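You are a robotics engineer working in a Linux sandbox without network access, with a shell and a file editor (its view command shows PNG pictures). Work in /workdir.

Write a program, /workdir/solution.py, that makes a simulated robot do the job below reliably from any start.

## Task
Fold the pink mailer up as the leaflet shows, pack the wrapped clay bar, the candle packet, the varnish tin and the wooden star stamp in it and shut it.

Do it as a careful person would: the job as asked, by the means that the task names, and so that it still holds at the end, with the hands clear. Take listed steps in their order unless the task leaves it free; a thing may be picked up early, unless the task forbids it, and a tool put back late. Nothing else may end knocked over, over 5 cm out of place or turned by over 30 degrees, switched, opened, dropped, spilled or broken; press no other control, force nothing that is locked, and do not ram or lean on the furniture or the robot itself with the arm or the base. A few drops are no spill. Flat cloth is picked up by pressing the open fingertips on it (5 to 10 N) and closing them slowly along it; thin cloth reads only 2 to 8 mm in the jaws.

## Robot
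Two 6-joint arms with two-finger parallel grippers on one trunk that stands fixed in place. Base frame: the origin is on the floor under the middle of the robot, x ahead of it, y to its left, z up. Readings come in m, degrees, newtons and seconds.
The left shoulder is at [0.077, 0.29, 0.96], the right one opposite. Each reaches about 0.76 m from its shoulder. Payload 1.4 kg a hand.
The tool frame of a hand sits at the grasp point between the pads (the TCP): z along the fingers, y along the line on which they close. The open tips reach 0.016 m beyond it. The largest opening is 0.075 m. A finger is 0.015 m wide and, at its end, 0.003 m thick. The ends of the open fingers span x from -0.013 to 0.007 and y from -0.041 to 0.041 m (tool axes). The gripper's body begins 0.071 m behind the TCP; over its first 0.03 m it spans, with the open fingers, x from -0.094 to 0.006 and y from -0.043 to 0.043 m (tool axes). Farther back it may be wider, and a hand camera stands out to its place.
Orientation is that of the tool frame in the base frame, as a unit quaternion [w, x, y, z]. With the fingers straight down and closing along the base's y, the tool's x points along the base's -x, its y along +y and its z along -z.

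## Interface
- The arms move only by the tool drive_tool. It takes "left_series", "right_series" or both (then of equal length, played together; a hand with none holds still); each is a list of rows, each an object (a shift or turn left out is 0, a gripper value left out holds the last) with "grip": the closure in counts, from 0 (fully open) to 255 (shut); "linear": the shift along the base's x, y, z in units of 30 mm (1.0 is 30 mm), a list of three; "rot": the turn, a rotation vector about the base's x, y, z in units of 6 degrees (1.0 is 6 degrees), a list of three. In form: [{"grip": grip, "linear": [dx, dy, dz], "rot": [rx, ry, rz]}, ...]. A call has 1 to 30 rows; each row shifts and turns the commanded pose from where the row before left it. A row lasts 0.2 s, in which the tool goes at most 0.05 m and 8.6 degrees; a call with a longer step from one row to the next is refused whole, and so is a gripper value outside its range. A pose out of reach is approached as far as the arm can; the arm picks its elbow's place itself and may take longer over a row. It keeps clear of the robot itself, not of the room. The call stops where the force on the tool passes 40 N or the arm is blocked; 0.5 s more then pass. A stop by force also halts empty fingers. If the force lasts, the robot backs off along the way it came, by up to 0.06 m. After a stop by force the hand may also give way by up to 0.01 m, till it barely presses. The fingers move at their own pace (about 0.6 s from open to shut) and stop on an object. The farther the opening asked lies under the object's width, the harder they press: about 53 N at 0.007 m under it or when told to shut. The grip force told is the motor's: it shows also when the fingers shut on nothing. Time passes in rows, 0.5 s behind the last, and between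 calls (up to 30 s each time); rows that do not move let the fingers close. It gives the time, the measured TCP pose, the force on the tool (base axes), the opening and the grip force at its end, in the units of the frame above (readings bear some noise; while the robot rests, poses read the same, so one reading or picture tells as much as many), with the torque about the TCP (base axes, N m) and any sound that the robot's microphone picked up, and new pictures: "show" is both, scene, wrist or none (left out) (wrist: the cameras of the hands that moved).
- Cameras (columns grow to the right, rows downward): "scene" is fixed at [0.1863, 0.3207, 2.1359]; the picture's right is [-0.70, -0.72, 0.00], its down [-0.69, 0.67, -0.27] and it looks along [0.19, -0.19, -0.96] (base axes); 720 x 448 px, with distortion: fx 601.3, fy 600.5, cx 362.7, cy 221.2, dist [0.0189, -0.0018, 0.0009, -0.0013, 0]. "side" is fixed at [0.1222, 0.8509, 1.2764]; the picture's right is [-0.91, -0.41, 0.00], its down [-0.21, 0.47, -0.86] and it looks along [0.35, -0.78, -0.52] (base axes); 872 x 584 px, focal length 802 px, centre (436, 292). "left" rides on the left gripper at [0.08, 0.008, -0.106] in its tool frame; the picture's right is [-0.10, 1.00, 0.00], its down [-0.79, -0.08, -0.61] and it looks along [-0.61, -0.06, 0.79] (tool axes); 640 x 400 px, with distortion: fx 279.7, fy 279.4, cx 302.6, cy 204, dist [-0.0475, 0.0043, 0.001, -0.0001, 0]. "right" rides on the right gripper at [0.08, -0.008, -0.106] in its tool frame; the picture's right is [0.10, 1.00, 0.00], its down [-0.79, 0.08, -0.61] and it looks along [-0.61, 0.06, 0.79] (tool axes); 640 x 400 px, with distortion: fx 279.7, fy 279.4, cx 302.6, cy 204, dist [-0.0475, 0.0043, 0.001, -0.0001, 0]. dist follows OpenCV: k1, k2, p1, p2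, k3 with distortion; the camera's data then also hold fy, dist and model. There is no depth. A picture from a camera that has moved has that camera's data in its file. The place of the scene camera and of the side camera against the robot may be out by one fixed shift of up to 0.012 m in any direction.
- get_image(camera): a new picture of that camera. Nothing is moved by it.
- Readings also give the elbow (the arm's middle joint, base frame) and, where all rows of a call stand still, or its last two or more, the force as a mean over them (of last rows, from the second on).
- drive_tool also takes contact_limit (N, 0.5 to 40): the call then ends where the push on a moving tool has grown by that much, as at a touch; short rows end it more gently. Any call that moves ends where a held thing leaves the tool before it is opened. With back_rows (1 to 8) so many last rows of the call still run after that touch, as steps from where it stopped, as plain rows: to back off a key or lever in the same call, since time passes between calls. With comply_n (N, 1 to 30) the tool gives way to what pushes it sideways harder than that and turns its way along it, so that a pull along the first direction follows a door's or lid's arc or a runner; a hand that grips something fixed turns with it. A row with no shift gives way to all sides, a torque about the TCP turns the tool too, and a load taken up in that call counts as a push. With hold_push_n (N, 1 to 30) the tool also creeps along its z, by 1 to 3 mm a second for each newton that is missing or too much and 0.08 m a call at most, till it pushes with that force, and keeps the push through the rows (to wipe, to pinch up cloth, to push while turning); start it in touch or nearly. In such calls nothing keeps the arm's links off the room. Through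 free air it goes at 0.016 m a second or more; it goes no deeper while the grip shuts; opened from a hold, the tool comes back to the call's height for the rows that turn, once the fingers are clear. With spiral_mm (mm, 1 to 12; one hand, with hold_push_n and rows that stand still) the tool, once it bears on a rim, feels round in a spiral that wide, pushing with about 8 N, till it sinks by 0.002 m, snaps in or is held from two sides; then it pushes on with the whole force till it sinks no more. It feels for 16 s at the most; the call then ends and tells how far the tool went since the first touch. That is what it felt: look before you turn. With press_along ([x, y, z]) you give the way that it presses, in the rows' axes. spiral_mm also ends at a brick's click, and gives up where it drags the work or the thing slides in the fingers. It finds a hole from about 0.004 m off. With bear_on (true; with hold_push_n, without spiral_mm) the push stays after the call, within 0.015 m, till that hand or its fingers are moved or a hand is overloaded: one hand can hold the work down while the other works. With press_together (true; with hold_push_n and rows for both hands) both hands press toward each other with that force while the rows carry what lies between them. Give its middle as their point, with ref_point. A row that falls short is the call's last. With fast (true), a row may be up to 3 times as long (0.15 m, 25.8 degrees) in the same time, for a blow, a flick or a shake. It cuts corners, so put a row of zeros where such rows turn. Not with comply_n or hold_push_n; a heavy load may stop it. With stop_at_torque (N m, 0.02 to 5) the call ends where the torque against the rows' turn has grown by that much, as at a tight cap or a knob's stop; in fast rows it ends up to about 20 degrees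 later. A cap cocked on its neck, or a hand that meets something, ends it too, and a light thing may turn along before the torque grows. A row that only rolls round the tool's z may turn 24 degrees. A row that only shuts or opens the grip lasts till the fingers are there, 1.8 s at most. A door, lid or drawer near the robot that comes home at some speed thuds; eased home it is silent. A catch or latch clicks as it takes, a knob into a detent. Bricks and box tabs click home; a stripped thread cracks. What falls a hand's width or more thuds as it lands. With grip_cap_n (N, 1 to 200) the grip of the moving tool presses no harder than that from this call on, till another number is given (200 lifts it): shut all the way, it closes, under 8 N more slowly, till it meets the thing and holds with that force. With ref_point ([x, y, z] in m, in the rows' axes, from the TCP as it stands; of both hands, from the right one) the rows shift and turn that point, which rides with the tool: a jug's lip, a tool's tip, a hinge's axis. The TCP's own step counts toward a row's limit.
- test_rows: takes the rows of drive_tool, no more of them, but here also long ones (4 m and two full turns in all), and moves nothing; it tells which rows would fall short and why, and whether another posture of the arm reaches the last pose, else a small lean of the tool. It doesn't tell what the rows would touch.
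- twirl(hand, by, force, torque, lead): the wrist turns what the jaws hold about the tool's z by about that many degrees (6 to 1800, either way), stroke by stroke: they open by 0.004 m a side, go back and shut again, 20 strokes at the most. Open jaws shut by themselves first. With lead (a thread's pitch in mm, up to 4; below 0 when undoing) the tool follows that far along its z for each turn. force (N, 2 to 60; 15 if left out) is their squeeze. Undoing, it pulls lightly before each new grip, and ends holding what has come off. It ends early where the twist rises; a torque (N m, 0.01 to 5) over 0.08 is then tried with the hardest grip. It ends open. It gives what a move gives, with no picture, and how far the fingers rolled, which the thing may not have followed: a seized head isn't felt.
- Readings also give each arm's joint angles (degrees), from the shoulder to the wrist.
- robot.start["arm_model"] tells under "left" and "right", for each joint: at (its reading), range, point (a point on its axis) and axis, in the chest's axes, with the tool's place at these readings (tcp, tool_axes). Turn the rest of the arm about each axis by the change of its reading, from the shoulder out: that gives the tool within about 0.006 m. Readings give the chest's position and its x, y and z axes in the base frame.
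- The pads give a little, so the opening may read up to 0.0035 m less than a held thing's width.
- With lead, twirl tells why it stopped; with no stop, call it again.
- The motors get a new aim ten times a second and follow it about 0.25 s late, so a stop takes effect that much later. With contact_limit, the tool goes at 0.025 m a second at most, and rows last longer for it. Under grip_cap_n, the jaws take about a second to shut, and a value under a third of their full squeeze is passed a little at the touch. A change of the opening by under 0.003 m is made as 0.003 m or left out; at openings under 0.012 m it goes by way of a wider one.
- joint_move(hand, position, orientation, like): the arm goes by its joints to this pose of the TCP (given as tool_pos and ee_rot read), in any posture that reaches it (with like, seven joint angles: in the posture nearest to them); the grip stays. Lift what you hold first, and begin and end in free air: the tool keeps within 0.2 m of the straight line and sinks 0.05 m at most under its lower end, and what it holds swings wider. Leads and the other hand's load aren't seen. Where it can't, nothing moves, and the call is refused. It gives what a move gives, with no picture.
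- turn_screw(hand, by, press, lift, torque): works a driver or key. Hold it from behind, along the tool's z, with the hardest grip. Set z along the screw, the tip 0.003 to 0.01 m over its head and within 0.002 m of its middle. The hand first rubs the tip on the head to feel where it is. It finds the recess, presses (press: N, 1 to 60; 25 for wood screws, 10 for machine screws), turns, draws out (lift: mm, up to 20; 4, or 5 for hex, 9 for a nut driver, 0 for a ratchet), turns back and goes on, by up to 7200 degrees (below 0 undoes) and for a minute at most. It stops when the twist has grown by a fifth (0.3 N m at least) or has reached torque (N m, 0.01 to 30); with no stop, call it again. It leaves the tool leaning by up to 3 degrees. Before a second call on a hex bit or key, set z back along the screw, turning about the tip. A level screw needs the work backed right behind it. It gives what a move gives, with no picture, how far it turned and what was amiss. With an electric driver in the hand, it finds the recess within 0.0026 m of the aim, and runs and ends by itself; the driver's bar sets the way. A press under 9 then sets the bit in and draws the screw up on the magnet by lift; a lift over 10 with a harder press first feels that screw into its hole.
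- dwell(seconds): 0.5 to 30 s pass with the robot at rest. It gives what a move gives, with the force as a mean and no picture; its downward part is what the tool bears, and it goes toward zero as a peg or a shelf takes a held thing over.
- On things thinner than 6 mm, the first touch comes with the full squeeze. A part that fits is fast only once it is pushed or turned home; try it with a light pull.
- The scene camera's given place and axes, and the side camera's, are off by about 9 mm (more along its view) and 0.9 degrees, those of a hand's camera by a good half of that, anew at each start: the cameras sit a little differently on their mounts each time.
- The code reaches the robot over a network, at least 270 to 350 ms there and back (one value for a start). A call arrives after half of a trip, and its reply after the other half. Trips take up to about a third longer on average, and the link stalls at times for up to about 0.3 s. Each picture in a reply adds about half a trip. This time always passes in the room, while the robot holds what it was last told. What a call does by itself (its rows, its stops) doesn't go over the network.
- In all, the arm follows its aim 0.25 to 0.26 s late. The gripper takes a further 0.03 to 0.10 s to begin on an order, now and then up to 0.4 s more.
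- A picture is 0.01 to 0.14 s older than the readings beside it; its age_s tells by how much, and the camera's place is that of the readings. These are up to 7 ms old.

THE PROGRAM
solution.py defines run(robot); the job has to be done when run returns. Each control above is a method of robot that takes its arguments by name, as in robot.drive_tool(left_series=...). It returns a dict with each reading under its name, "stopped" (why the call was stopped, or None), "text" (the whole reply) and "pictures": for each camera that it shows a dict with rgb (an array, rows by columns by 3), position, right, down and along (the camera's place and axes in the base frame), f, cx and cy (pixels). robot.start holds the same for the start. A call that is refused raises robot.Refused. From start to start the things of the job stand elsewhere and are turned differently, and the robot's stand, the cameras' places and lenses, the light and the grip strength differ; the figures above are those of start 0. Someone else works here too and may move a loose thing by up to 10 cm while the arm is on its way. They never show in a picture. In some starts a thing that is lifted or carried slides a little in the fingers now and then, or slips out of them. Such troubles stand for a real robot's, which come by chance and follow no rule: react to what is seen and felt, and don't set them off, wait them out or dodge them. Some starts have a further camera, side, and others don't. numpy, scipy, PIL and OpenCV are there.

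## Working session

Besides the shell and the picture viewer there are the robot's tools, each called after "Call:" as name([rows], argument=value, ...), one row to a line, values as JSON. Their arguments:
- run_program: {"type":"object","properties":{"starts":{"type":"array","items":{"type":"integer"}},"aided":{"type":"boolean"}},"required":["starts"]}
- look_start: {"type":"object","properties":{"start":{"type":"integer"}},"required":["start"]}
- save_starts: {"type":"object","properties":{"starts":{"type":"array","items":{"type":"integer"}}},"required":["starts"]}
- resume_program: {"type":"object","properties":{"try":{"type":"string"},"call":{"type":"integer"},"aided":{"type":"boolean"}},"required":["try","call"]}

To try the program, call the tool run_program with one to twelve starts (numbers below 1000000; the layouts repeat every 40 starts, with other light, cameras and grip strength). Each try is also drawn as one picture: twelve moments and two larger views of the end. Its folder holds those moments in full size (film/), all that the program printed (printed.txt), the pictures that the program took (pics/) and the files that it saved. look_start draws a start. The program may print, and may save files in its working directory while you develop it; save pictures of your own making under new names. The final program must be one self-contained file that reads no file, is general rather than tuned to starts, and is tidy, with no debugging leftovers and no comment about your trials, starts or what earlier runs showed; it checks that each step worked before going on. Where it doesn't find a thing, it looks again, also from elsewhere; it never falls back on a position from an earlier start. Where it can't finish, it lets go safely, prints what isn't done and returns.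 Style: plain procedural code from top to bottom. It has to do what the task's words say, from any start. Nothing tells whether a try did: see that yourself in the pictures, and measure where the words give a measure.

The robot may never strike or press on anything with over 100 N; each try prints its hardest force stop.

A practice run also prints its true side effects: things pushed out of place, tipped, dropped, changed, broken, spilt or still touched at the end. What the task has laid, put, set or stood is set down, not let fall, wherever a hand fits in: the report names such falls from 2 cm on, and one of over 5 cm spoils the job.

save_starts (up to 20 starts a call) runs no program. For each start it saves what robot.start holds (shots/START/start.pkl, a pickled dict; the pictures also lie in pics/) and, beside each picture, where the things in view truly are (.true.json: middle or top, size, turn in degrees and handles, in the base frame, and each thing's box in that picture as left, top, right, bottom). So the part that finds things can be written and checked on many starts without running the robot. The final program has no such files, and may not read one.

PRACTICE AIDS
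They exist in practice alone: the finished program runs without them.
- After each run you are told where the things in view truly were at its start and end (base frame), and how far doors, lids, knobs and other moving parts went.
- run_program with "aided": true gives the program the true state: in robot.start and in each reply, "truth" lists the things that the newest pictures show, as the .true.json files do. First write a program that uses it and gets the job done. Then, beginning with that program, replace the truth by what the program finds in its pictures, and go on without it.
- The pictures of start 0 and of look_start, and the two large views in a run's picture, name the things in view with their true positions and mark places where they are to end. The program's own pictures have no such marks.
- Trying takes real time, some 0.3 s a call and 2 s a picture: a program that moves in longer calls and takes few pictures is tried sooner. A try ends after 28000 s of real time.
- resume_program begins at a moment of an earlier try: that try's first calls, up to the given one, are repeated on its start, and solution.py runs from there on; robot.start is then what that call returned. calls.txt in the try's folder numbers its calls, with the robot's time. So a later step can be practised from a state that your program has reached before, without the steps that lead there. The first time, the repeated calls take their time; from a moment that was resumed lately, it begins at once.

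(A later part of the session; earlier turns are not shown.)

```bash
cd /workdir; cat src/d_fold.py
```

```text
# ---------------------------------------------------------------- handling the card

CORNER = np.array([6.0, 0.0, 0.0])      # the corner of the shut fingertips that leads when they are pitched


def work_with(hand):
    """The steps are written for the left hand; for the right one the mailer's frame is mirrored."""
    S["mirror"] = SIDE[hand]
    return hand, other(hand)


def at(x, y, z):
    return placed(S["box"], [S["mirror"] * x, y, z])


def along(x, y, z):
    return about_z(S["box"][2]) @ np.array([S["mirror"] * x, y, z], float)


def facing(heading, pitch=0.0, roll=0.0):
    return attitude(S["box"][2] + 90 + S["mirror"] * (heading - 90), pitch, S["mirror"] * roll)


def leaning(outward, lean, pitch, away=(1, 0, 0)):
    """Jaws across a crease, the heels pointing away along it, the hand leaning outward from it."""
    lengthwise = np.cross(outward, UP)
    return turn(-lean * lengthwise) @ attitude(bearing(np.sign(lengthwise @ away) * lengthwise), pitch)


def touch(point, axes, push=(0, 0, 0), part=CORNER, width=0.0, **manner):
    """A waypoint that brings a given part of the fingertips to a point."""
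    return to(np.asarray(point, float) - axes @ part, axes, width, push, **manner)


def fold(name):
    return S["folds"].get(name, 0.0)


def crease_torque(angle, length):
    """N mm that it takes to bend a fresh crease of this length so far."""
    return length / 186 * min(8 * angle, 70 + 2.2 * angle)


def ray(outward, angle):
    """The direction of a flap that has been raised by an angle, and the way that its end then moves."""
    c, s = np.cos(np.radians(angle)), np.sin(np.radians(angle))
    return c * outward + s * UP, c * UP - s * outward


def pinch(hand, what, way=None):
    drive(hand, way or to(width=0), rest=4)
    rep('pinch ' + what, hand)
    insist(0.9 < opening(hand) < 9, "the jaws have missed the " + what)


def let_go(hand):
    tip = tip_meant(hand)[0]
    drive(hand, [to(tip, push=-3 * UP), to(tip + 8 * UP), to(tip + 80 * UP)], step=20)


# ---------------------------------------------------------------- bringing the blank to where both hands can work

def short_of_leaflet(box):
    """This pose of the mailer, or one so much nearer that it keeps clear of the leaflet."""
    points = (mailer_points(box, S["folds"]) - placed(S["leaflet"], [0, 0, 0])) @ about_z(S["leaflet"][2])
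    room = (0.45 * points[:, 2] - points[:, 0])[np.abs(points[:, 1]) < 225].min(initial=500)
    return box + [min(0, room - 16), 0, 0]


def change_to(goal, start=None):
    start = S["box"] if start is None else start
    return np.r_[goal[:2] - start[:2], wrap(goal[2] - start[2])]


def poses_between(start, change, count):
    return [start] + [short_of_leaflet(start + k * change) for k in np.linspace(0, 1, count)[1:]]


def choose_stations():
    """The long walls are raised with the lid toward the nearer hand, all the rest with the lid away from the robot."""
    S["first"] = "left" if abs(wrap(S["box"][2])) < 90 else "right"
    S["sideways"] = short_of_leaflet(np.array([max(440, S["edge"] + 105), -65.0 * SIDE[S["first"]], 90.0 - 90 * SIDE[S["first"]]]))
    # Where the leaflet leaves little room, the hands take the blank further out and work more upright.
    S["cramped"] = np.clip((420 - S["sideways"][0]) / 85, 0, 1)
    S["beyond"] = 52 * S["cramped"]
    x, y, angle = S["leaflet"]
    S["station"] = np.array([min(max(425, S["edge"] + 85), x + y * np.tan(np.radians(angle)) - 190), 0.0, -90.0])
    swept = poses_between(S["box"], change_to(S["sideways"]), 9) + poses_between(S["sideways"], change_to(S["station"], S["sideways"]), 9)
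    needed = np.any([footprint(box, 25) for box in swept], 0).astype(np.uint8)
    cv2.rectangle(needed, *cells(placed(S["station"], [(-300, -170, 0), (300, 150, 0)])).tolist(), 1, -1)
    S["out of the way"] = cv2.distanceTransform(1 - needed, cv2.DIST_L2, 5) * GRID


PRESS_SPOTS = np.array([(side * x, y, CARD) for side in (1, -1) for x, y in (
    (195, 30), (195, -30), (170, 0), (125, 35), (125, -35), (118, 85), (118, -85), (110, 180), (60, 200), (50, 250),
    (0, 250), (60, 140), (60, -90), (30, -90), (70, 0))])


def at_ease(hand, path):
    """The most upright attitude in which the arm reaches all along a path near the table."""
    way = max(path - S[hand]["point"][0], key=lambda v: np.linalg.norm(v[:2]))
    return attitude(bearing(way), max(8.0, (np.linalg.norm(way[:2]) - 410) / 4.5))


def pressing_pair(poses):
    """Two spots far apart on the blank that the hands can press on all along its way, as their paths; or None."""
    paths = np.array([placed(box, PRESS_SPOTS) for box in poses]).swapaxes(0, 1)
    usable = {}
    for hand in HANDS:
        around = (cKDTree(S["fixtures"]), np.zeros((1, 4)))
        usable[hand] = [path for path in paths if path[:, 0].min() > S["edge"] + 25 and at_ease(hand, path)[2, 2] < -0.72
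                        and all(is_free(hand, touch(point + 2 * UP, at_ease(hand, path)), around) for point in path[::3])]
    pair = max(product(*usable.values()), key=lambda ab: (ab[0] - ab[1])[:, 1].min(), default=None)
    return pair if pair and (pair[0] - pair[1])[:, 1].min() > 110 else None


def slide_blank(goal):
    """Press on the blank with both hands and carry it toward a pose, by one stroke."""
    change = change_to(goal)
    change /= np.ceil(max(abs(change[2]) / 65, 0.01))
    for share in ([1, 1, 1], [0.5, 0.5, 0.5], [0.5, 0.5, 0], [0.25, 0.25, 0.25]):
        poses = poses_between(S["box"], change * share, 7)
        pair = pressing_pair(poses)
        if pair:
            break
    insist(pair, "the hands cannot both reach the blank")
    ways = {}
    for hand, path in zip(HANDS, pair):
        axes = at_ease(hand, path)
        drag = [2.6 * unit(b - a + 1e-6) - 7 * UP for a, b in zip(path, path[1:])]
        ways[hand] = ([touch(path[0] + 60 * UP, axes, free=True), touch(path[0] + 8 * UP, axes), touch(path[0], axes, -UP, step=2.5),
                       touch(path[0], axes, -7 * UP), touch(path[0], axes, drag[0])]
                      + [touch(p, axes, f) for p, f in zip(path[1:], drag)]
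                      + [touch(path[-1], axes, -4 * UP), touch(path[-1] + 6 * UP, axes), touch(path[-1] + 70 * UP, axes)])
    if clearances(S["left"], joints_for(S["left"], ways["left"][0]["tip"], ways["left"][0]["axes"])[0], 0, surroundings("left"))[1] < 20:
        stand_aside("right")
    move(**ways, step=14)
    S["box"] = S["box"] + 0.85 * (poses[-1] - S["box"])


# ---------------------------------------------------------------- the front and back walls

def hold_down(hand, spot, axes):
    drive(hand, [touch(spot + 80 * UP, axes, free=True), touch(spot + 8 * UP, axes), touch(spot, axes, -UP, step=2.5),
                 touch(spot, axes, -18 * UP)], step=20)


def scoop(hand, edge, outward, width=50.0):
    """Get a finger under the cut edge of a long flat flap; gives the means to place that finger, or None.

    One corner of the pad lifts the edge by friction. The finger then rocks about that corner till its
    other corner hangs below the card, leans back and slips in."""
    lengthwise = np.cross(outward, UP)
    side = np.sign(lengthwise[0])

    def finger(point, pitch, lean, push=(0, 0, 0), skew=0.0, **manner):
        axes = turn(-lean * lengthwise) @ attitude(bearing(side * lengthwise) - side * skew, pitch)
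        return touch(point, axes, push, np.array([-7.0, side * width / 2, 0.0]), width, **manner)
    start, press = edge + 8 * outward, -4 * outward
    drive(hand, [finger(start + 40 * UP, -2, 10, skew=16, free=True), finger(start + 8 * UP, -2, 10, skew=16),
                 finger(start, -2, 10, -UP, 16, step=2), finger(edge - outward, -2, 10, press - UP, 16, step=1.5),
                 finger(edge - outward, -2, 10, press - 7 * UP, 16)])
    edge = edge + (np.clip(astray(hand) @ outward, -5, 5) - 1) * outward
    rep('seat', hand)
    top = edge + 24 * UP - 1.5 * outward
    drive(hand, [finger(edge + UP, -2, 10, press, 16, step=0.7), finger(top, -2, 7, press, 16, step=5),
                 finger(top, 32, 7, press, 16), finger(top + UP, 32, 22, press)], swing=4)
    rep('top', hand, pic='scene')
    if astray(hand) @ outward < -10:
        drive(hand, finger(top + 25 * outward + 20 * UP, 32, 22))
        return None
    drive(hand, [finger(top + 2 * UP, 32, 45, press / 2), finger(top - 12 * outward + 12 * UP, 32, 50, press / 4, step=5)], swing=5)
    return finger


def astride(hinge, outward, angle, reach, pitch, width, **manner):
    """A waypoint for the jaws on either side of a flap that stands at an angle."""
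    return to(hinge + reach * ray(outward, angle)[0], leaning(outward, 90 - angle, pitch), width, **manner)


def by_lid(wall, lid, torque=0.0, press=0.0, width=0.0, depth=66.0, **manner):
    """A waypoint for the jaws on tuck and lid, which then bend the back wall like a rod.

    wall and lid are their angles to the table, torque is what the wall's crease takes."""
    out = along(0, 1, 0)
    (radial, onward), rod = ray(out, wall), (162 - depth) * ray(out, lid)[0]
    own = np.sign(lid - wall) * crease_torque(abs(lid - wall), 164)
    force = (torque - own) / 59 * onward - press * radial
    return to(at(S["beyond"], 56.5, 1.5) + 59 * radial + rod, leaning(out, 90 - lid, 28), width,
              np.r_[force, np.cross(force, rod) + own * np.cross(out, UP)], **manner)


def front_pitch():
    return 35 - 5 * S["cramped"]


def by_front(hand, angle, torque=0.0, press=0.0, width=0.0, lift=0.0, aside=False, **manner):
    """A waypoint for the jaws on the front wall: to bend it, or aside toward the hand's own end of it to hold the box.

    There the hand is steeper while its camera has to clear a loose side flap."""
    out, hinge = along(0, -1, 0), placed(S["box"], [-SIDE[hand] * (50 if aside else S["beyond"]), -56.5, 1.5 + lift])
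    pitch = front_pitch() if not aside else 19 if fold(hand + " wall") < 70 else 36
    return to(hinge + 14 * ray(out, angle)[0], leaning(out, 90 - angle, pitch, hinge - S[hand]["point"][0]), width,
              np.r_[-press * UP, torque * np.cross(out, UP)], **manner)


def take_lid(hand):
    """Get the jaws round the end of the lid, off the table or where it already stands up."""
    out, wall, lid = along(0, 1, 0), fold("back"), fold("back") + fold("lid")
    if 59 * ray(out, wall)[0][2] + 162 * ray(out, lid)[0][2] > 28:
        end = by_lid(wall, lid, depth=0)["tip"]
        drive(hand, [astride(end, out, max(lid, 36), 50, 28, 70, free=True), astride(end, out, max(lid, 36), -25, 28, 70)], step=15)
        wall, lid = max(wall, 28), max(lid, 42)
    else:
        middle = 1.4 * S["beyond"] - 30
        finger = next(filter(None, (scoop(hand, at(middle + x, 277.4, -0.5), out) for x in (0, 12, -12))), None)
        insist(finger, "the finger does not get under the lid")
        drive(hand, [finger(at(middle, 56.5, 1.5) + 200 * ray(out, a)[0], 32, 52, 0.7 * ray(out, a)[1]) for a in (15, 25)], step=15)
        wall, lid = 28, 42
    drive(hand, [by_lid(wall, lid, 60, width=50, depth=30), by_lid(wall, lid, 60, width=50)], step=15)
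    pinch(hand, "lid", by_lid(wall + 2, lid, 120))


def raise_front(hand, helper):
    """With its back wall set, the blank tilts on the lid; the helper takes the front wall and bends it well past square."""
    back, out = at(S["beyond"], 56.5, 1.5), along(0, 1, 0)
    drive(helper, astride(back, -out, 24, 215, front_pitch(), 60, free=True))
    drive(hand, by_lid(22, 22, -30, 1), swing=5, rest=1)
    rep('tilt', hand, pic='scene')
    drive(helper, astride(back, -out, 24, 127, front_pitch(), 60), step=20)
    pinch(helper, "front wall")
    move(**{hand: [by_lid(30, 23), by_lid(37, 22, 0, 1), by_lid(39, 19, 0, 1)],
            helper: [by_front(helper, 45, 120, lift=28), by_front(helper, 60, 190, lift=5), by_front(helper, 70, 220, 4, step=3)]}, step=15)


def raise_long_walls():
    """The creases spring back, so each wall is bent far beyond square."""
    hand, helper = work_with(S["first"])
    if fold("front") < 25:
        hold_down(helper, at(20, -25, CARD), facing(0, 15, 25))
        take_lid(hand)
        drive(hand, [by_lid(a, a - 5, crease_torque(a, 186), 3) for a in (50, 75, 100)], swing=5, rest=1)
        rep('back', hand, helper, pic='scene')
        drive(hand, [by_lid(75, 75, 150, 3), by_lid(55, 55, 0, 1)], swing=5)
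        let_go(helper)
        S["folds"].update(back=55.0, lid=0.0)
        raise_front(hand, helper)
    else:
        hold_by_front(helper, fold("front"), False)
        take_lid(hand)
        drive(hand, by_lid(39, 19, 0, 1), swing=5)
    drive(helper, [by_front(helper, a, crease_torque(a, 186) + 35 * max(0, a - 132), np.interp(a, [110, 143], [7, 11]))
                   for a in (110, 135, 143)], swing=5, rest=2)
    rep('front', hand, helper, pic='scene')
    drive(helper, [by_front(helper, 110, 150, 7), by_front(helper, 80, 0, 8)], swing=5)
    drive(hand, [by_lid(*stage) for stage in ((65, 55, 120, 3), (90, 68, 240, 6), (112, 76, 300, 8), (130, 80, 330, 9), (146, 82, 720, 10))],
          step=10, swing=5, rest=2)
    rep('back', hand, helper, pic='scene')
    drive(hand, [by_lid(138, 84, 330, 5), by_lid(125, 84, 200, 4), by_lid(105, 86, 100, 3), by_lid(88, 88, 0, 1)], step=10, swing=5)
    move(**{hand: to(width=40), helper: to(width=40)}, rest=2)
    move(**{hand: by_lid(86, 76, width=40, depth=-25), helper: by_front(helper, 80, width=40, lift=80)})
    S["holder"] = None
    S["folds"].update(front=78.0, back=70.0, lid=-26.0, tuck=0.0)
    stand_aside(hand)
    inspect(helper, "back", "lid", "front")
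    insist(min(fold("front"), fold("back")) > 60, "the front and back walls do not stand")
    S["folds"].update(back=67.0, lid=-27.0)


# ---------------------------------------------------------------- holding and shifting the box

def take_hold(hand):
    """Note how the box lies in a hand that has gripped it."""
    tip, axes = tip_now(hand)
    S["hold"] = (hand, axes.T @ (placed(S["box"], [0, 0, 0]) - tip), axes.T @ about_z(S["box"][2])[:, 0])


def follow_hold():
    hand, middle, right = S["hold"]
    tip, axes = tip_now(hand)
    S["box"] = np.r_[(tip + axes @ middle)[:2], bearing(axes @ right)]


def square_to(hand, outward, middle):
    """A panel lies flat between the jaws: correct the box's turn, and its place so that the panel's middle fits."""
    tip, axes = tip_now(hand)
    normal = axes[:, 1] * np.sign(axes[:, 1] @ outward)
    level = unit(normal * [1, 1, 0])
    shift = normal @ (tip - middle) / (normal @ level)
    S["box"] = S["box"] + np.r_[shift * level[:2], wrap(bearing(level) - bearing(outward))]


def release(lean=0.0):
    """Take the holding hand off the front wall; it leans away by so much as it rises."""
    hand, S["holder"] = S["holder"], None
    if hand:
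        tip, axes = tip_meant(hand)
        drive(hand, to(tip), rest=1)
        drive(hand, to(width=38), rest=2)
        drive(hand, [to(tip + 14 * UP, turn(lean * about_z(S["box"][2])[:, 0]) @ axes), to(tip + 100 * UP)])


def hold_by_front(hand, angle, aside=True):
    if S["holder"] != hand:
        release()
        if not is_free(hand, by_front(hand, angle, width=56, lift=10, aside=aside), surroundings(hand), -50):
            stand_aside(other(hand))
        drive(hand, by_front(hand, angle - 4, width=56, lift=110, aside=aside, free=True))
        check_unmoved()
        drive(hand, by_front(hand, angle - 2, width=56, lift=10, aside=aside))
        pinch(hand, "front wall", by_front(hand, angle, lift=10, aside=aside))
        square_to(hand, along(0, -1, 0), at(0, -56.5, 1.5))
        S["holder"] = hand
    drive(hand, by_front(hand, angle, 0, 12, lift=10, aside=aside), rest=1)
    take_hold(hand)
    S["folds"]["front"] = angle


def shift_box(goal, holder):
    """Slide the box to a pose by the hand that holds it."""
    change, push = change_to(goal), S[holder]["push"]
    if np.abs(change / [8, 8, 3]).max() > 1:
        drive(holder, to(), rest=1)
        take_hold(holder)
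        tip, axes = tip_meant(holder)
        held = (tip - at(0, 0, 0)) @ about_z(S["box"][2])
        drive(holder, [to(placed(box, held), about_z(box[2] - S["box"][2]) @ axes) for box in poses_between(S["box"], change, 7)[1:]],
              step=15, swing=5, rest=2)
        follow_hold()
        drive(holder, to(push=push), rest=1)


def hold_at_station(holder, angle):
    """Take the box by its front wall and bring it to its station; a quarter turn takes one hand after the other."""
    change = change_to(S["station"])
    if abs(change[2]) > 55:
        nearer = "left" if change[2] > 0 else "right"
        hold_by_front(nearer, angle)
        shift_box(S["box"] + change * (0.55 + 0.2 * S["cramped"]), nearer)
        release()
    if abs(change[2]) > 20:
        stand_aside(other(holder))
    hold_by_front(holder, angle)
    shift_box(S["station"], holder)


# ---------------------------------------------------------------- the ears and side walls

def fold_ear(hand, end):
    """Push the left ear of the front (-1) or back (1) wall round, till it springs back to square."""
    out = along(-1, 0, 0)

    def tip(angle, force=0.0, off=6.0, reach=37.0):
        upward, inward = ray(along(0, end, 0), np.interp(angle, [70, 150], [64, 54]) if end > 0 else 80)
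        hinge = at(-90, 56.5 * end, 1.5) + 25 * upward
        c, s = np.cos(np.radians(angle)), np.sin(np.radians(angle))
        radial, onward = c * out + s * inward, c * inward - s * out
        axes = leaning(out, np.interp(angle, [0, 150], [38, 28]), np.interp(angle, [0, 150], [20 - 16 * S["cramped"] * (end < 0), 18 + 18 * end]))
        return to(hinge + reach * radial - off * onward, axes, 0, force * onward)
    start = tip(0, off=36, reach=42)
    drive(hand, [to(start["tip"] + 50 * out + 90 * UP, start["axes"], 0, free=True), to(start["tip"] + 30 * out + 15 * UP), start])
    drive(hand, [tip(a, crease_torque(a, 55) / 38) for a in (0, 20, 40, 60, 80, 100, 120, 135, 148, 158)], step=8, rest=1)
    rep('ear', hand, pic='scene')
    drive(hand, [tip(130, 1.3), tip(112, 0.7), tip(90), tip(80, off=18)], step=12)
    drive(hand, to(tip_meant(hand)[0] + 90 * UP + 30 * out))


def nudge_back_wall(hand):
    """Push the back wall upright again, near its left corner."""
    axes = leaning(along(-1, 0, 0), 66, 22)
    drive(hand, [to(at(-190, 96, 100), axes, 0, free=True), to(at(-130, 96, 45)), to(at(-76, 96, 28)),
                 to(at(-76, 65, 30), push=along(0, -4, 0), step=6)], rest=1)
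    rep('nudge', hand, pic='scene')
    drive(hand, [to(at(-76, 90, 30), step=5), to(at(-130, 96, 45)), to(at(-190, 96, 100))])


def beside(way, height, push=(0, 0), **manner):
    """A waypoint for the shut fingers, so far outside the foot of the left wall and so high."""
    out = along(-1, 0, 0)
    return to(at(-93.3 - way, 0, height), leaning(out, np.interp(way, [105, 150], [60, 48]), 20), 0, push[1] * UP - push[0] * out, **manner)


def raise_side(hand, holder):
    """The holder tilts the box, so that a finger gets under the left flap and can push it upright."""
    crease, pivot = np.cross(along(-1, 0, 0), UP), at(93.3, 0, 0)
    (grip, level), push, tilt = tip_meant(holder), S[holder]["push"], turn(9 * crease)
    drive(hand, beside(170, 70, free=True))
    move(**{hand: beside(160, 16), holder: to(pivot + tilt @ (grip - pivot), tilt @ level, push=-2 * UP)}, step=15, swing=3, rest=1)
    drive(hand, beside(105, 18), step=12)
    move(**{hand: [beside(92, 50), beside(84, 58, (0.5, 1))], holder: [to(grip, level, push=-2 * UP), to(grip, push=push)]}, step=8)
    drive(hand, [beside(62, 76, (1, 1)), beside(35, 88, (1.5, 0.5)), beside(0, 92, (2, 0))], step=12, rest=1)
    rep('raised', hand, holder, pic='scene')
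    drive(hand, [beside(45, 80), beside(90, 55), beside(135, 60), beside(150, 165)], step=20)
    follow_hold()


def fold_ears(side):
    """Turn in both ears of a side, and give its flap a first bend so that it clears them later."""
    hand, holder = work_with(side)
    ears, wall = [side + " front ear", side + " back ear"], side + " wall"
    hold_at_station(holder, 80)
    inspect(hand)
    for end, ear in zip((-1, 1), ears):
        if fold(ear) < 60:
            fold_ear(hand, end)
            S["folds"].update({ear: 90.0, "back": 54.0} if end > 0 else {ear: 90.0})
    if side == S["first"]:
        nudge_back_wall(hand)
        S["folds"]["back"] = 67.0
    if fold(wall) < 25:
        raise_side(hand, holder)
        S["folds"][wall] = 42.0
    inspect(hand, wall, *ears)
    insist(min(map(fold, ears)) > 60 and fold(wall) > 25, "the " + side + " ears and flap have not stayed")


def grip_lightly(hand, force):
    """Ease or close the grip to one in which the card can slide."""
    for again in range(3):
        drive(hand, to(width=0), rest=10, grip_cap_n=force - 0.5 * again)
        rep(f'light g{squeeze(hand)}', hand)
        if squeeze(hand) < force + 8:
            return
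    raise Setback("the " + hand + " grip does not ease")


def clamp_ears(hand):
    """Take both ears of a side in one light pinch and draw them down to the floor.

    The back ear goes along, and with it the back wall comes upright; the pads slide on the front ear."""
    axes = leaning(along(-1, 0, 0), 0, 46)
    drive(hand, [to(at(-90, 16, 155), axes, 36, free=True), to(at(-90, 16, 40), step=20)], rest=1)
    drive(hand, to(at(-90, 16, 32), width=20), step=5, rest=2, grip_cap_n=200)
    drive(hand, to(at(-90, 16, 25.5) - astray(hand) * [0.5, 0.5, 1]), step=3, rest=2)
    grip_lightly(hand, 10)
    insist(1.5 < opening(hand) < 7, "the jaws have missed the ears")
    for push in (5, 8, 12, 16, 20):
        drive(hand, to(at(-90, 7, 4), push=-push * UP, step=3), rest=1)
        if tip_now(hand)[0][2] < TABLE + 10.5 - 0.17 * push:
            drive(hand, to(push=-push * UP), rest=3, grip_cap_n=200)
            drive(hand, to(push=-14 * UP), rest=1)
            rep(f'firm {push} g{squeeze(hand)}', hand, pic='scene')
            return
    raise Setback("the ears do not come level")


def astride_side(outer, inner, push=(0, 0), **manner):
    """A waypoint for both fingertips, each given by its way inward from the left wall's foot and its height."""
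    out, span, middle = along(-1, 0, 0), np.subtract(inner, outer), np.add(inner, outer) / 2
    return to(at(middle[0] - 93.3, 0, middle[1]), leaning(out, bearing(span), 20), np.linalg.norm(span),
              push[1] * UP - push[0] * out, **manner)


def roll_over(hand):
    """Raise the left wall and roll its inner half over the ears."""
    drive(hand, [beside(150, 165, free=True), beside(150, 25), beside(85, 25)], step=20)
    for stage in ([((-90, 22), (-70, 65), (0.5, 1))],
                  [((-60, 20), (-32, 80), (1, 0.5)), ((-28, 28), (4, 94), (1.5, 0))],
                  [((-12, 30), (26, 94), (2, -1)), ((-2, 32), (42, 87), (2, -2))],
                  [((-2, 40), (47, 76), (1.5, -3)), ((-2, 44), (47, 63), (1, -3))],
                  [((-2, 44), (47, 52), (0, -3)), ((-2, 38), (45, 38), (0, -3))]):
        drive(hand, [astride_side(*jaws) for jaws in stage], step=5, swing=4, rest=2)
    rep('over', hand, pic='scene')


def squeeze_home(hand):
    """Squeeze the inner wall home, and draw its tabs down into their slots with a light grip; tells whether they clicked."""
    drive(hand, astride_side((-2, 25), (39, 25), (0, -1.5)), step=5)
    S["heard"] = []
    for down in (3, 6, 9):
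        drive(hand, [astride_side((-2, z), (way, z), (0, -down)) for way, z in ((31, 21), (22, 18))], step=5, rest=2)
        rep('roll', hand, pic='scene')
        drive(hand, astride_side((3, 18), (3.01, 18), (0, -down)), rest=4)
        rep('shut', hand, pic='scene')
        if opening(hand) < 11:
            break
    insist(5 < opening(hand) < 11, "the inner wall does not come home")
    grip_lightly(hand, 8)
    for z, force, grip in ((15, 6, 8), (13, 10, 8), (11, 15, 11), (9, 20, 14), (7, 24, 17)):
        drive(hand, astride_side((3, z), (3.01, z), (0, -force)), step=2, rest=2, grip_cap_n=grip)
        rep(f'slide g{squeeze(hand)}', hand, pic='scene')
        if S["heard"] or tip_now(hand)[0][2] < TABLE + 6:
            break
    drive(hand, astride_side((3, 14), (3.01, 14)))
    drive(hand, astride_side((-10, 14), (17, 14)), rest=1, grip_cap_n=200)
    drive(hand, astride_side((-10, 95), (17, 95)))
    return bool(S["heard"])


def seat_side(hand, free):
    drive(hand, [to(at(-89, 0, 90), facing(0, 0, 28), 0, free=free), to(at(-89, 0, 70)), to(at(-89, 0, 63), step=2),
                 to(at(-89, 0, 61), push=-20 * UP)], rest=2)
    rep('seat', hand, pic='scene')
    let_go(hand)


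def lock_side(side):
    """Roll a side wall home. It closes only over ears that lie level, so the other hand sees to that from the far side."""
    hand, holder = side, other(side)
    parts = side_parts(side)
    locked = dict.fromkeys([*parts, side + " front ear", side + " back ear", "front", "back"], 90.0)
    if fold(parts[0]) > 75 and fold(parts[2]) > 60:
        work_with(hand)
        S["folds"].update(locked)
        return seat_side(hand, True)
    if fold(holder + " inner") > 60:
        work_with(holder)
        drive(holder, to(at(-90, 0, 95), leaning(along(-1, 0, 0), 0, 20), 36, free=True))
        check_unmoved()
        drive(holder, to(at(-90, 0, 35)))
        drive(holder, to(width=0), rest=3)
        insist(5 < opening(holder) < 12, "the jaws have missed the side wall")
        square_to(holder, along(-1, 0, 0), at(-90, 0, 1.5))
        drive(holder, to(push=-12 * UP), rest=1)
    else:
        hold_at_station(hand, 88)
        inspect(holder)
        work_with(holder)
        if fold("back") < 58:
            nudge_back_wall(holder)
        clamp_ears(holder)
        release()
        S["folds"].update(front=88.0, back=86.0)
    inspect(hand)
    work_with(hand)
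    S["folds"].update({part: fold(part) for part in parts})
    roll_over(hand)
    clicked = squeeze_home(hand)
    S["folds"].update(locked)
    if not clicked:
        inspect(hand, *parts)
        insist(fold(parts[0]) > 75, "the " + side + " wall's tabs have not gone home")
    seat_side(hand, not clicked)
    stand_aside(hand)
    tip = tip_meant(holder)[0]
    drive(holder, to(tip), rest=1)
    drive(holder, to(width=30), rest=2)
    drive(holder, to(tip + 145 * UP))
    stand_aside(holder)
    inspect(hand, *parts)
    insist(min(map(fold, parts)) > 60, "the " + side + " wall has sprung open")
    S["folds"].update(locked)
```

```bash
cd /workdir; cat src/e_lid.py src/f_run.py src/c_things.py
```

```text
# ---------------------------------------------------------------- the lid

UPRIGHT = 5.0       # the lid's lean while its wings are folded


def lid_lean():
    return fold("back") + fold("lid") - 90


def on_lid(lid, x, way, ahead=0.0):
    """A point so far along the lid from its hinge, and so far ahead of its inner face."""
    radial, onward = ray(along(0, 1, 0), 90 + lid)
    return at(x, 57.5, 60.5) + way * radial + ahead * onward


def by_tuck(lid, tuck, torque=0.0, own=0.0, press=0.0, width=0.0, x=-40.0, reach=20.0, **manner):
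    """A waypoint for the jaws on the tuck flap; torque and own are what the lid's crease and its own take."""
    back = along(0, 1, 0)
    radial, onward = ray(back, 90 + lid)
    rod, force = reach * ray(back, 90 + lid + tuck)[0], (torque - own) / 109.5 * onward - press * radial
    return to(on_lid(lid, x, 109.5) + rod, leaning(back, -lid - tuck, 55, along(1, 0, 0)), width,
              np.r_[force, np.cross(force, rod) + own * np.cross(back, UP)], **manner)


def bend_tuck(hand):
    """Pinch the tuck flap on the lid that leans back, bend it well past square and raise the lid with it."""
    lid, tuck = lid_lean(), fold("tuck")
    if tuck < 35:
        drive(hand, [to(on_lid(lid, -190, 150), by_tuck(lid, 52)["axes"], OPEN, free=True),
                     to(on_lid(lid, -110, 135)), to(on_lid(lid, -40, 130))], step=15)
    else:
        drive(hand, [by_tuck(lid, tuck, width=40, x=-190, reach=32, free=True), by_tuck(lid, tuck, width=40, reach=32)], step=15)
    pinch(hand, "tuck flap", by_tuck(lid - 2, 54, -100, 150) if tuck < 35 else to(width=0))
    if tuck < 60:
        drive(hand, [by_tuck(-40, 90, -110, 210, 6), by_tuck(-42, 123, -140, 290, 6)], step=12, swing=5, rest=1)
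        rep('tuck', hand, other(hand), pic='scene')
        drive(hand, by_tuck(-18, 82, 50, 50, 5, reach=28), step=12, swing=5)
    drive(hand, by_tuck(UPRIGHT, 68, 170, 0, 5, reach=34), step=12, swing=5, rest=1)
    rep('lid', hand, other(hand), pic='scene')
    S["folds"].update(lid=90 + UPRIGHT - fold("back"), tuck=68.0)


def leave_tuck(hand):
    tip = tip_now(hand)[0]
    drive(hand, to(), rest=1)
    drive(hand, to(width=30), rest=2)
    drive(hand, [to(tip + along(-70, 0, 0)), to(tip + along(-150, 15, 15), by_tuck(UPRIGHT, 20)["axes"])])


def by_wing(beyond, ahead, width=70.0, push=(0, 0), **manner):
    """A waypoint for the leading finger's pad, so far beyond the wing's crease and so far ahead of the lid."""
    out, back, lid = along(-1, 0, 0), along(0, 1, 0), lid_lean()
    return to(on_lid(lid, -82 - beyond, 55, ahead - width / 2), leaning(back, -lid, 64, -out), width,
              push[0] * out + push[1] * ray(back, 90 + lid)[1], **manner)


def fold_wing(hand):
    """Push the left wing round with one finger and squeeze it against the lid, which the hand then holds."""
    drive(hand, [by_wing(100, -22, 20, free=True), by_wing(35, -22, 20)])
    more = np.zeros(3)
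    for angle, width in ((8, 32), (30, 50), (52, 64), (75, 70), (98, 68), (118, 58), (135, 36)):
        c, s = np.cos(np.radians(angle)), np.sin(np.radians(angle))
        more = strive(hand, by_wing(35 * c + 2 * s, 35 * s - 3 * c - 1, width, crease_torque(angle, 90) / 35 * np.array([-s, c])), more)
        rep('wing', hand)
    drive(hand, by_wing(-21, 3, 0), rest=3)
    rep('crimp', hand, other(hand), pic='scene')
    insist(3 < opening(hand) < 10, "the " + hand + " wing has slipped off the finger")
    drive(hand, to(push=np.r_[-6 * UP, 150 * np.cross(along(0, 1, 0), UP)]), rest=1)
    S["folds"][hand + " wing"] = 100.0


def leave_wing(hand):
    drive(hand, to())
    drive(hand, [by_wing(-21, 20, 36), by_wing(-6, 36, 56), by_wing(25, 36, 56), by_wing(100, 30, 56)], step=12)


def fold_lid_flaps():
    """The tuck flap comes first, as the folded wings would stop it; one hand always holds the lid for the other."""
    hand, helper = work_with("right")
    hold_at_station(helper, 89)
    inspect(hand, "lid", "tuck")
    bend_tuck(hand)
    follow_hold()
    release(15)
    inspect(helper, "lid")
    work_with(helper)
    fold_wing(helper)
    work_with(hand)
    leave_tuck(hand)
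    square_to(helper, along(0, 1, 0), on_lid(lid_lean(), 0, 55, 1.5))
    take_hold(helper)
    rep('left tuck', hand, helper, pic='scene')
    fold_wing(hand)
    leave_wing(hand)
    work_with(helper)
    follow_hold()
    shift_box(S["station"] + [-5, 0, 17], helper)
    rep('shifted', hand, helper, pic='scene')
    leave_wing(helper)
    S["folds"]["lid"] = -4.0
    stand_aside(helper)
    inspect(hand, "lid", "tuck", "left wing", "right wing")
    insist(fold("tuck") > 50 and min(fold("left wing"), fold("right wing")) > 75, "the lid's flaps have not stayed folded")


def prop(hand):
    """Stand one fingertip on the table behind the box, with the other against its back wall."""
    axes = leaning(along(0, 1, 0), 21, 45, along(1, 0, 0))
    part, foot = CORNER + [0, np.sign(axes[:, 1] @ along(0, 1, 0)) * 35, 0], at(0, 124, 0)
    drive(hand, [touch(foot + along(-130, 10, 70), axes, part=part, width=66, free=True),
                 touch(foot + along(0, 20, 10), axes, part=part, width=66), touch(foot + 6 * UP, axes, part=part, width=66, step=5),
                 touch(foot, axes, -UP, part, 66, step=2.5), touch(foot, axes, -15 * UP, part, 66)], rest=1)
    rep('prop', hand, pic='scene')


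def over_corner(lid, tuck, lean, spare=0.0, load=(0, 0)):
    """A waypoint with one fingertip on the tuck flap and the other on the lid, or so far off it."""
    back = along(0, 1, 0)
    onward, (flap, inward) = ray(back, 90 + lid)[1], ray(back, 90 + lid + tuck)
    corner = on_lid(lid, 0, 109.5)
    axes = leaning(back, lean, 36, along(1, 0, 0))
    across = axes[:, 1] * np.sign(axes[:, 1] @ back)
    front = corner + np.interp(lid, [0, 34], [23, 31]) * flap - 2 * inward
    width = min(OPEN, (front - corner + 2 * onward) @ onward / -(across @ onward) + spare)
    return touch(front + across * width / 2, axes, load[0] * onward + load[1] * inward, width=width)


def guide_tuck_in(hand):
    """Bring the lid down with the tuck flap held back, till its end is inside the front wall; then press on the lid alone."""
    lid = min(lid_lean(), 40)
    start, more = over_corner(lid, fold("tuck"), np.interp(lid, [-12, -3, 34], [-22, -15, -2]), 24), np.zeros(3)
    drive(hand, [to(start["tip"] + 40 * UP, start["axes"], start["width"], free=True), dict(start, step=8)])
    for stage in ((8, 76, -7, 20, (0, 1.5)), (20, 84, -4, 14, (0, 2)), (34, 92, -2, 8, (0, 3)), (42, 102, -7, 2, (0.5, 4)),
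                  (48, 112, -12, 0, (1.5, 5)), (55, 113, -18, 0, (2.5, 5.5)), (62, 113, -25, 0, (3.5, 5.5)), (68, 113, -30, 0, (4, 5.5)),
                  *[(71, 113, -33, 0, (4, 5.5))] * 3):
        if stage[0] > lid:
            more = strive(hand, over_corner(*stage), more) * (stage[0] > 30)
            rep(f'close {stage[:2]} {more}', hand, pic='scene')
        if stage[0] > 70 and astray(hand)[2] < 3:
            break
    tip, axes = tip_now(hand)
    rear = np.sign(axes[:, 1] @ along(0, 1, 0)) * np.array([0, 0.5, 0])
    spot, width = tip + axes @ (CORNER + opening(hand) * rear), opening(hand)
    way = np.linalg.norm((spot - on_lid(0, 0, 0)) @ np.c_[along(0, 1, 0), UP])

    def pressing(lid, lean, wider, force):
        return touch(spot + on_lid(lid, 0, way) - on_lid(71, 0, way), leaning(along(0, 1, 0), lean, 36, along(1, 0, 0)),
                     -force * UP, CORNER + (width + wider) * rear, width + wider)
    for stage in ((71, -33, 0, 5.5), (71, -27, 4, 5.5), (72, -20, 9, 5.5), (75, -12, 14, 6), (82, -4, 20, 8), (90, 0, 24, 12)):
        drive(hand, pressing(*stage), step=4, swing=4, rest=1)
        rep(f'press {stage}', hand, pic='scene')
    let_go(hand)
    rep('pressed', hand, pic='scene')


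def press_lid(hand):
    axes = leaning(along(0, 1, 0), 0, 25, along(1, 0, 0))
    drive(hand, [touch(on_lid(90, 0, 96, -60), axes), touch(on_lid(90, 0, 96, -22), axes),
                 touch(on_lid(90, 0, 96, -2), axes, -4 * UP, step=3), touch(on_lid(90, 0, 96, 0), axes, -14 * UP)], rest=2)
    rep('home', hand, pic='scene')
    let_go(hand)


def shut_lid():
    if fold("lid") < 60:
        work_with("left")
        prop("left")
        work_with("right")
        guide_tuck_in("right")
        press_lid("right")
        let_go("left")
    else:
        work_with("right")
        drive("right", touch(on_lid(90, 0, 96, -80), leaning(along(0, 1, 0), 0, 25, along(1, 0, 0)), free=True))
        press_lid("right")
    S["folds"].update({"lid": 90.0, "tuck": 92.0})
    stand_aside("left")
    inspect("right", "lid", stances=LOW_VIEWS)
    insist(lid_lean() > 82, "the lid has not stayed shut")


# ---------------------------------------------------------------- the job

def get_ready():
    for hand in HANDS:
        anchor(hand)
    stand_aside(*HANDS)
    find_blank()
    views = survey()
    insist(any(find_leaflet(view, S["box"]) for view in views), "the leaflet is not in sight")
    for name in ITEMS:
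        look_for(name, views)
    find_table(views, S["box"])
    choose_stations()


def in_the_way(name):
    return S["out of the way"][tuple(cells(S["items"][name])[::-1])] < 36 or not any(grips(name, S["items"][name], True))


def clear_away(name):
    look_for(name)
    if in_the_way(name):
        park(name)


def lay_blank():
    stand_aside(*HANDS)
    inspect(other(S["first"]))
    for _ in range(7):
        if np.abs(change_to(S["sideways"]) / [12, 25, 6]).max() < 1:
            stand_aside(*HANDS)
            survey()
            return
        slide_blank(S["sideways"])
        inspect(other(S["first"]))
    raise Setback("the blank does not slide into place")


def pack(name):
    look_for(name)
    if not is_packed(name):
        if not any(grips(name, S["items"][name], True)):
            park(name)
        hand = next(grips(name, S["items"][name], True))[0]
        stand_aside(other(hand))
        inspect(hand)
        put_in(name)
        stand_aside(hand)
        look_for(name)
        note('packed', name)
        insist(is_packed(name), "the " + name + " does not lie clear of the walls")


def check_contents():
    for name in ITEMS:
        pack(name)


def persist(creases, step, *arguments):
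    """Do a step; after a setback let go, look at the mailer and the creases that the step bends, and try anew."""
    for tries_left in (3, 2, 1, 0):
        try:
            if tries_left < 3:
                stand_aside(*HANDS)
                for hand in HANDS:
                    anchor(hand)
                if S["scene"]:
                    inspect("left", *creases)
                    stand_aside("left")
            return step(*arguments)
        except Setback as trouble:
            print("Setback:", trouble)
            note('setback', trouble)
            back_off()
            if not tries_left:
                raise


def steps():
    """What each step is for, the creases that it bends, and the step itself."""
    yield "find the mailer and the things", [], get_ready
    for name in ITEMS:
        yield "move the " + name + " out of the way", [], clear_away, name
    yield "lay the blank in reach", [], lay_blank
    yield "raise the front and back walls", ["back", "lid", "front"], raise_long_walls
    sides = other(S.get("first", "left")), S.get("first", "left")
    for side in sides:
        yield "fold the " + side + " ears in", ["back", side + " wall", side + " front ear", side + " back ear"], fold_ears, side
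    for side, walls in zip(sides, (["back", "front"], [])):
        yield "roll and lock the " + side + " wall", walls + side_parts(side), lock_side, side
    for name in ITEMS:
        yield "pack the " + name, [], pack, name
    yield "see that all four things are in", [], check_contents
    yield "fold the lid's flaps", ["lid", "tuck", "left wing", "right wing"], fold_lid_flaps
    yield "shut the lid", ["lid", "tuck"], shut_lid


def run(robot):
    set_up_arms(robot)
    to_do, outcome = steps(), "The mailer is folded, packed and shut."
    for what, *step in to_do:
        try:
            persist(*step)
        except Setback:
            outcome = "Not done: " + "; ".join([what] + [later[0] for later in to_do])
    for hand in HANDS:
        with suppress(Setback):
            stand_aside(hand)
    print(outcome)


# ---------------------------------------------------------------- carrying the things

CARRY = 34.0        # just high enough to pass over the others
# Where each thing lies in the mailer, clear of the lid's wings, and the hand's pitch that fits between the walls there.
PACKED = {"clay bar": (-27, 24, 23), "candle packet": (-27, -25, 17), "varnish tin": (39, 24, 23), "star stamp": (39, -25, 17)}


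def in_mailer(points):
    return (np.asarray(points)[..., :2] - S["box"][:2]) @ about_z(S["box"][2])[:2, :2]


def floor_under(item):
    return CARD * (np.abs(in_mailer(item)) < [90, 56]).all()


def is_packed(name):
    return (np.abs(in_mailer(placed(S["items"][name], flat(item_outline(name)))) - [0, 4]) < [69, 55]).all()


def look_for(name, views=None):
    """Find a thing in the pictures at hand, or else with the hands' cameras, wherever it has got to."""
    near = S["items"].get(name, S["box"])
    targets = [placed(near, [0, 0, 0])] + [np.array([x, y, TABLE]) for x in (380, 600) for y in (330, -330)]
    searches = [overviews("left" if target[1] > 0 else "right", target) for target in targets]
    for view in chained(views or [look("scene")], *searches):
        item = find_item(view, name, near, 560)
        if item is not None:
            S["items"][name] = item
            return
    raise Setback("the " + name + " is not in sight")


def span_of(name, item, heading):
    """How wide a thing is between the pads of a hand with this heading."""
    outline = item_outline(name) @ about_z(item[2] - heading)[:2, :2].T
    rim = np.linspace(outline, np.roll(outline, 1, 0), 40).reshape(-1, 2)
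    return np.ptp(rim[np.abs(rim[:, 0]) < 8, 1])


def around_item(name, item, heading, pitch, lift=0.0, back=0.0):
    """A waypoint with the open jaws on either side of a thing, or so far above and back from there."""
    axes, slant = attitude(heading, pitch), np.sin(np.radians(pitch))
    tip = placed([*item[:2], heading], [5 * slant, 0, floor_under(item) + 7 + 4 * abs(slant) + lift])
    return to(tip - back * axes[:, 2], axes, min(span_of(name, item, heading) + (14 if floor_under(item) else 28), OPEN), free=back > 0)


def grips(name, item, for_packing):
    """The ways to take a thing, best first, each as hand, heading and pitch."""
    oblong, options = ITEMS[name][0] > ITEMS[name][1], []
    turns = range(0, 360, 15) if name == "varnish tin" else (90, 270) if for_packing and oblong else range(0, 360, 90)
    skews, pitches = ([0], [PACKED[name][2]]) if for_packing else ([0, -20, 20, -40, 40], [20, 5, 35, -12, 44, 52, -28])
    for hand, quarter, skew, pitch in product(HANDS, turns, skews, pitches):
        heading, way = item[2] + quarter + skew, item[:2] - S[hand]["point"][0][:2]
        off = abs(wrap(heading - bearing(way)))
        if off < 112 and np.linalg.norm(way) < 720 and (span := span_of(name, item, heading)) < 64:
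            options.append((off / 60 + abs(pitch - 20) / 25 + abs(skew) / 10 + (span > 50)
                            + abs(item[1] - 300 * SIDE[hand]) / 100, hand, heading, pitch))
    around = {hand: surroundings(hand, name) for hand in HANDS}
    for _, hand, heading, pitch in sorted(options):
        if all(is_free(hand, around_item(name, item, heading, pitch, *off), around[hand], -4 if floor_under(item) else 3)
               for off in ((0, 0), (CARRY, 0), (35, 45))):
            yield hand, heading, pitch


def pick_up(name, plan):
    """Look closely at a thing and grip it as the plan says; gives the hand and what the plan gave."""
    for _ in range(4):
        hand, heading, pitch, goal = plan(name)
        expected = S["items"][name]
        item = find_item(glance(hand, around_item(name, expected, heading, pitch, 35, 45)), name, expected, 130, floor_under(expected))
        item = note('item', name, hand, item)
        if item is None:
            stand_aside(hand)
            look_for(name)
            continue
        S["items"][name] = item
        alike = {"varnish tin": 1e-6, "star stamp": 90}.get(name, 180)
        twist = (item[2] - expected[2] + alike / 2) % alike - alike / 2
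        if np.linalg.norm(item[:2] - expected[:2]) < 20 and abs(twist) < 15:
            break
    else:
        raise Setback("the " + name + " is not where it was seen")
    way, span = around_item(name, item, heading + twist, pitch), span_of(name, item, heading + twist)
    drive(hand, to(way["tip"] + 22 * UP, way["axes"], way["width"]), step=12, rest=1)
    drive(hand, to(way["tip"] - 0.7 * astray(hand) * [1, 1, 0]), step=6, rest=2)
    rep('down', hand)
    insist(astray(hand)[2] < 7, "a finger has landed on the " + name)
    drive(hand, to(width=min(span + 8, OPEN)), rest=1)
    drive(hand, to(width=0), rest=7, grip_cap_n=15)
    rep('grip', hand)
    insist(opening(hand) > ITEMS[name][1] - 6, "the jaws have missed the " + name)
    from_item = (tip_now(hand)[0] - placed(item, [0, 0, floor_under(item)])) @ about_z(heading + twist)
    S["load"] = (name, from_item * [1, 0, 1], pitch, wrap(item[2] - heading - twist), opening(hand))
    return hand, goal


def bearing_load(goal, lift, **manner):
    """A waypoint with the gripped thing so far above a place, given with the hand's heading."""
    _, from_item, pitch, _, _ = S["load"]
    return to(placed(goal, from_item + lift * UP), attitude(goal[2], pitch), **manner)


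def carry(hand, way, lift=CARRY):
    name, _, _, _, width = S["load"]
    drive(hand, [to(tip_meant(hand)[0] + lift * UP, step=12)] + way, step=22, rest=1)
    rep('carried', hand)
    insist(opening(hand) > width - 12, "the " + name + " has slipped out of the jaws")


def set_down(hand, goal):
    name, _, _, twist, width = S["load"]
    aim = goal - np.r_[0.7 * astray(hand)[:2], 0]
    drive(hand, [bearing_load(aim, floor_under(goal) + 6, step=6), bearing_load(aim, floor_under(goal) - 1, push=-2 * UP, step=3)], rest=2)
    rep('set', hand)
    drive(hand, to(), rest=1)
    drive(hand, to(width=min(width + 11, OPEN)), rest=3, grip_cap_n=200)
    S["load"] = None
    drive(hand, to(tip_meant(hand)[0] + 85 * UP), step=12)
    S["items"][name] = goal + [0, 0, twist]


def plan_parking(name):
    """A grip on a thing, and a bare place out of the way to which it can be carried and taken again from."""
    item = S["items"][name]
    spots = places((S["bare"] > 62) & (S["out of the way"] > 48))
    spots = spots[(spots % 20 == [10, 0]).all(1)]
    for neighbour in set(S["items"]) - {name}:
        spots = spots[np.linalg.norm(spots - S["items"][neighbour][:2], axis=1) > 100]
    for hand, heading, pitch in islice(grips(name, item, False), 12):
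        shoulder, around = S[hand]["point"][0][:2], surroundings(hand, name)
        best = np.array([np.clip(340 + 3 * pitch, S["edge"] + 60, 480), 380 * SIDE[hand]])
        for spot in sorted(spots, key=lambda p: np.linalg.norm(p - best) + 0.3 * np.linalg.norm(p - item[:2]))[:120:3]:
            for swing in wrap(bearing(spot - shoulder) - heading) + np.array([45, -45, 0]):
                change = np.r_[spot - item[:2], swing]
                stages = (around_item(name, item + k * change, heading + k * swing, pitch, lift)
                          for k, lift in [(1, 0), (1, 85)] + [(k, CARRY) for k in np.arange(0.1, 1, 0.1)])
                if abs(swing) < 170 and all(is_free(hand, way, around, 3) for way in stages) and any(grips(name, item + change, True)):
                    return hand, heading, pitch, np.r_[spot, heading + swing]
    raise Setback("there is no way to move the " + name)


def park(name):
    hand, goal = pick_up(name, plan_parking)
    carry(hand, [bearing_load(goal, CARRY), bearing_load(goal, 16, step=8)])
    set_down(hand, goal)
    item = find_item(look(hand), name, goal, 60)
    insist(item is not None, "the " + name + " is not where it was put")
    S["items"][name] = note('item', name, hand, item)


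def plan_packing(name):
    grip = next(grips(name, S["items"][name], True), None)
    insist(grip, "the " + name + " cannot be gripped as it lies")
    return *grip, np.r_[placed(S["box"], [*PACKED[name][:2], 0])[:2], S["box"][2] + 90]


def put_in(name):
    """Carry a thing low to the side of the box, over its wall and to its place; see that the box is still there."""
    hand, goal = pick_up(name, plan_packing)
    gate = [np.r_[placed(S["box"], [-SIDE[hand] * x, -10, 0])[:2], goal[2]] for x in (215, 145)]
    if floor_under(S["items"][name]):
        carry(hand, [bearing_load(goal, 30, step=10)])
    else:
        carry(hand, [bearing_load(gate[0], CARRY + 4)])
        check_unmoved()
        carry(hand, [bearing_load(gate[1], 80), bearing_load(goal, 80), bearing_load(goal, 30, step=10)], 0)
    set_down(hand, goal)
```

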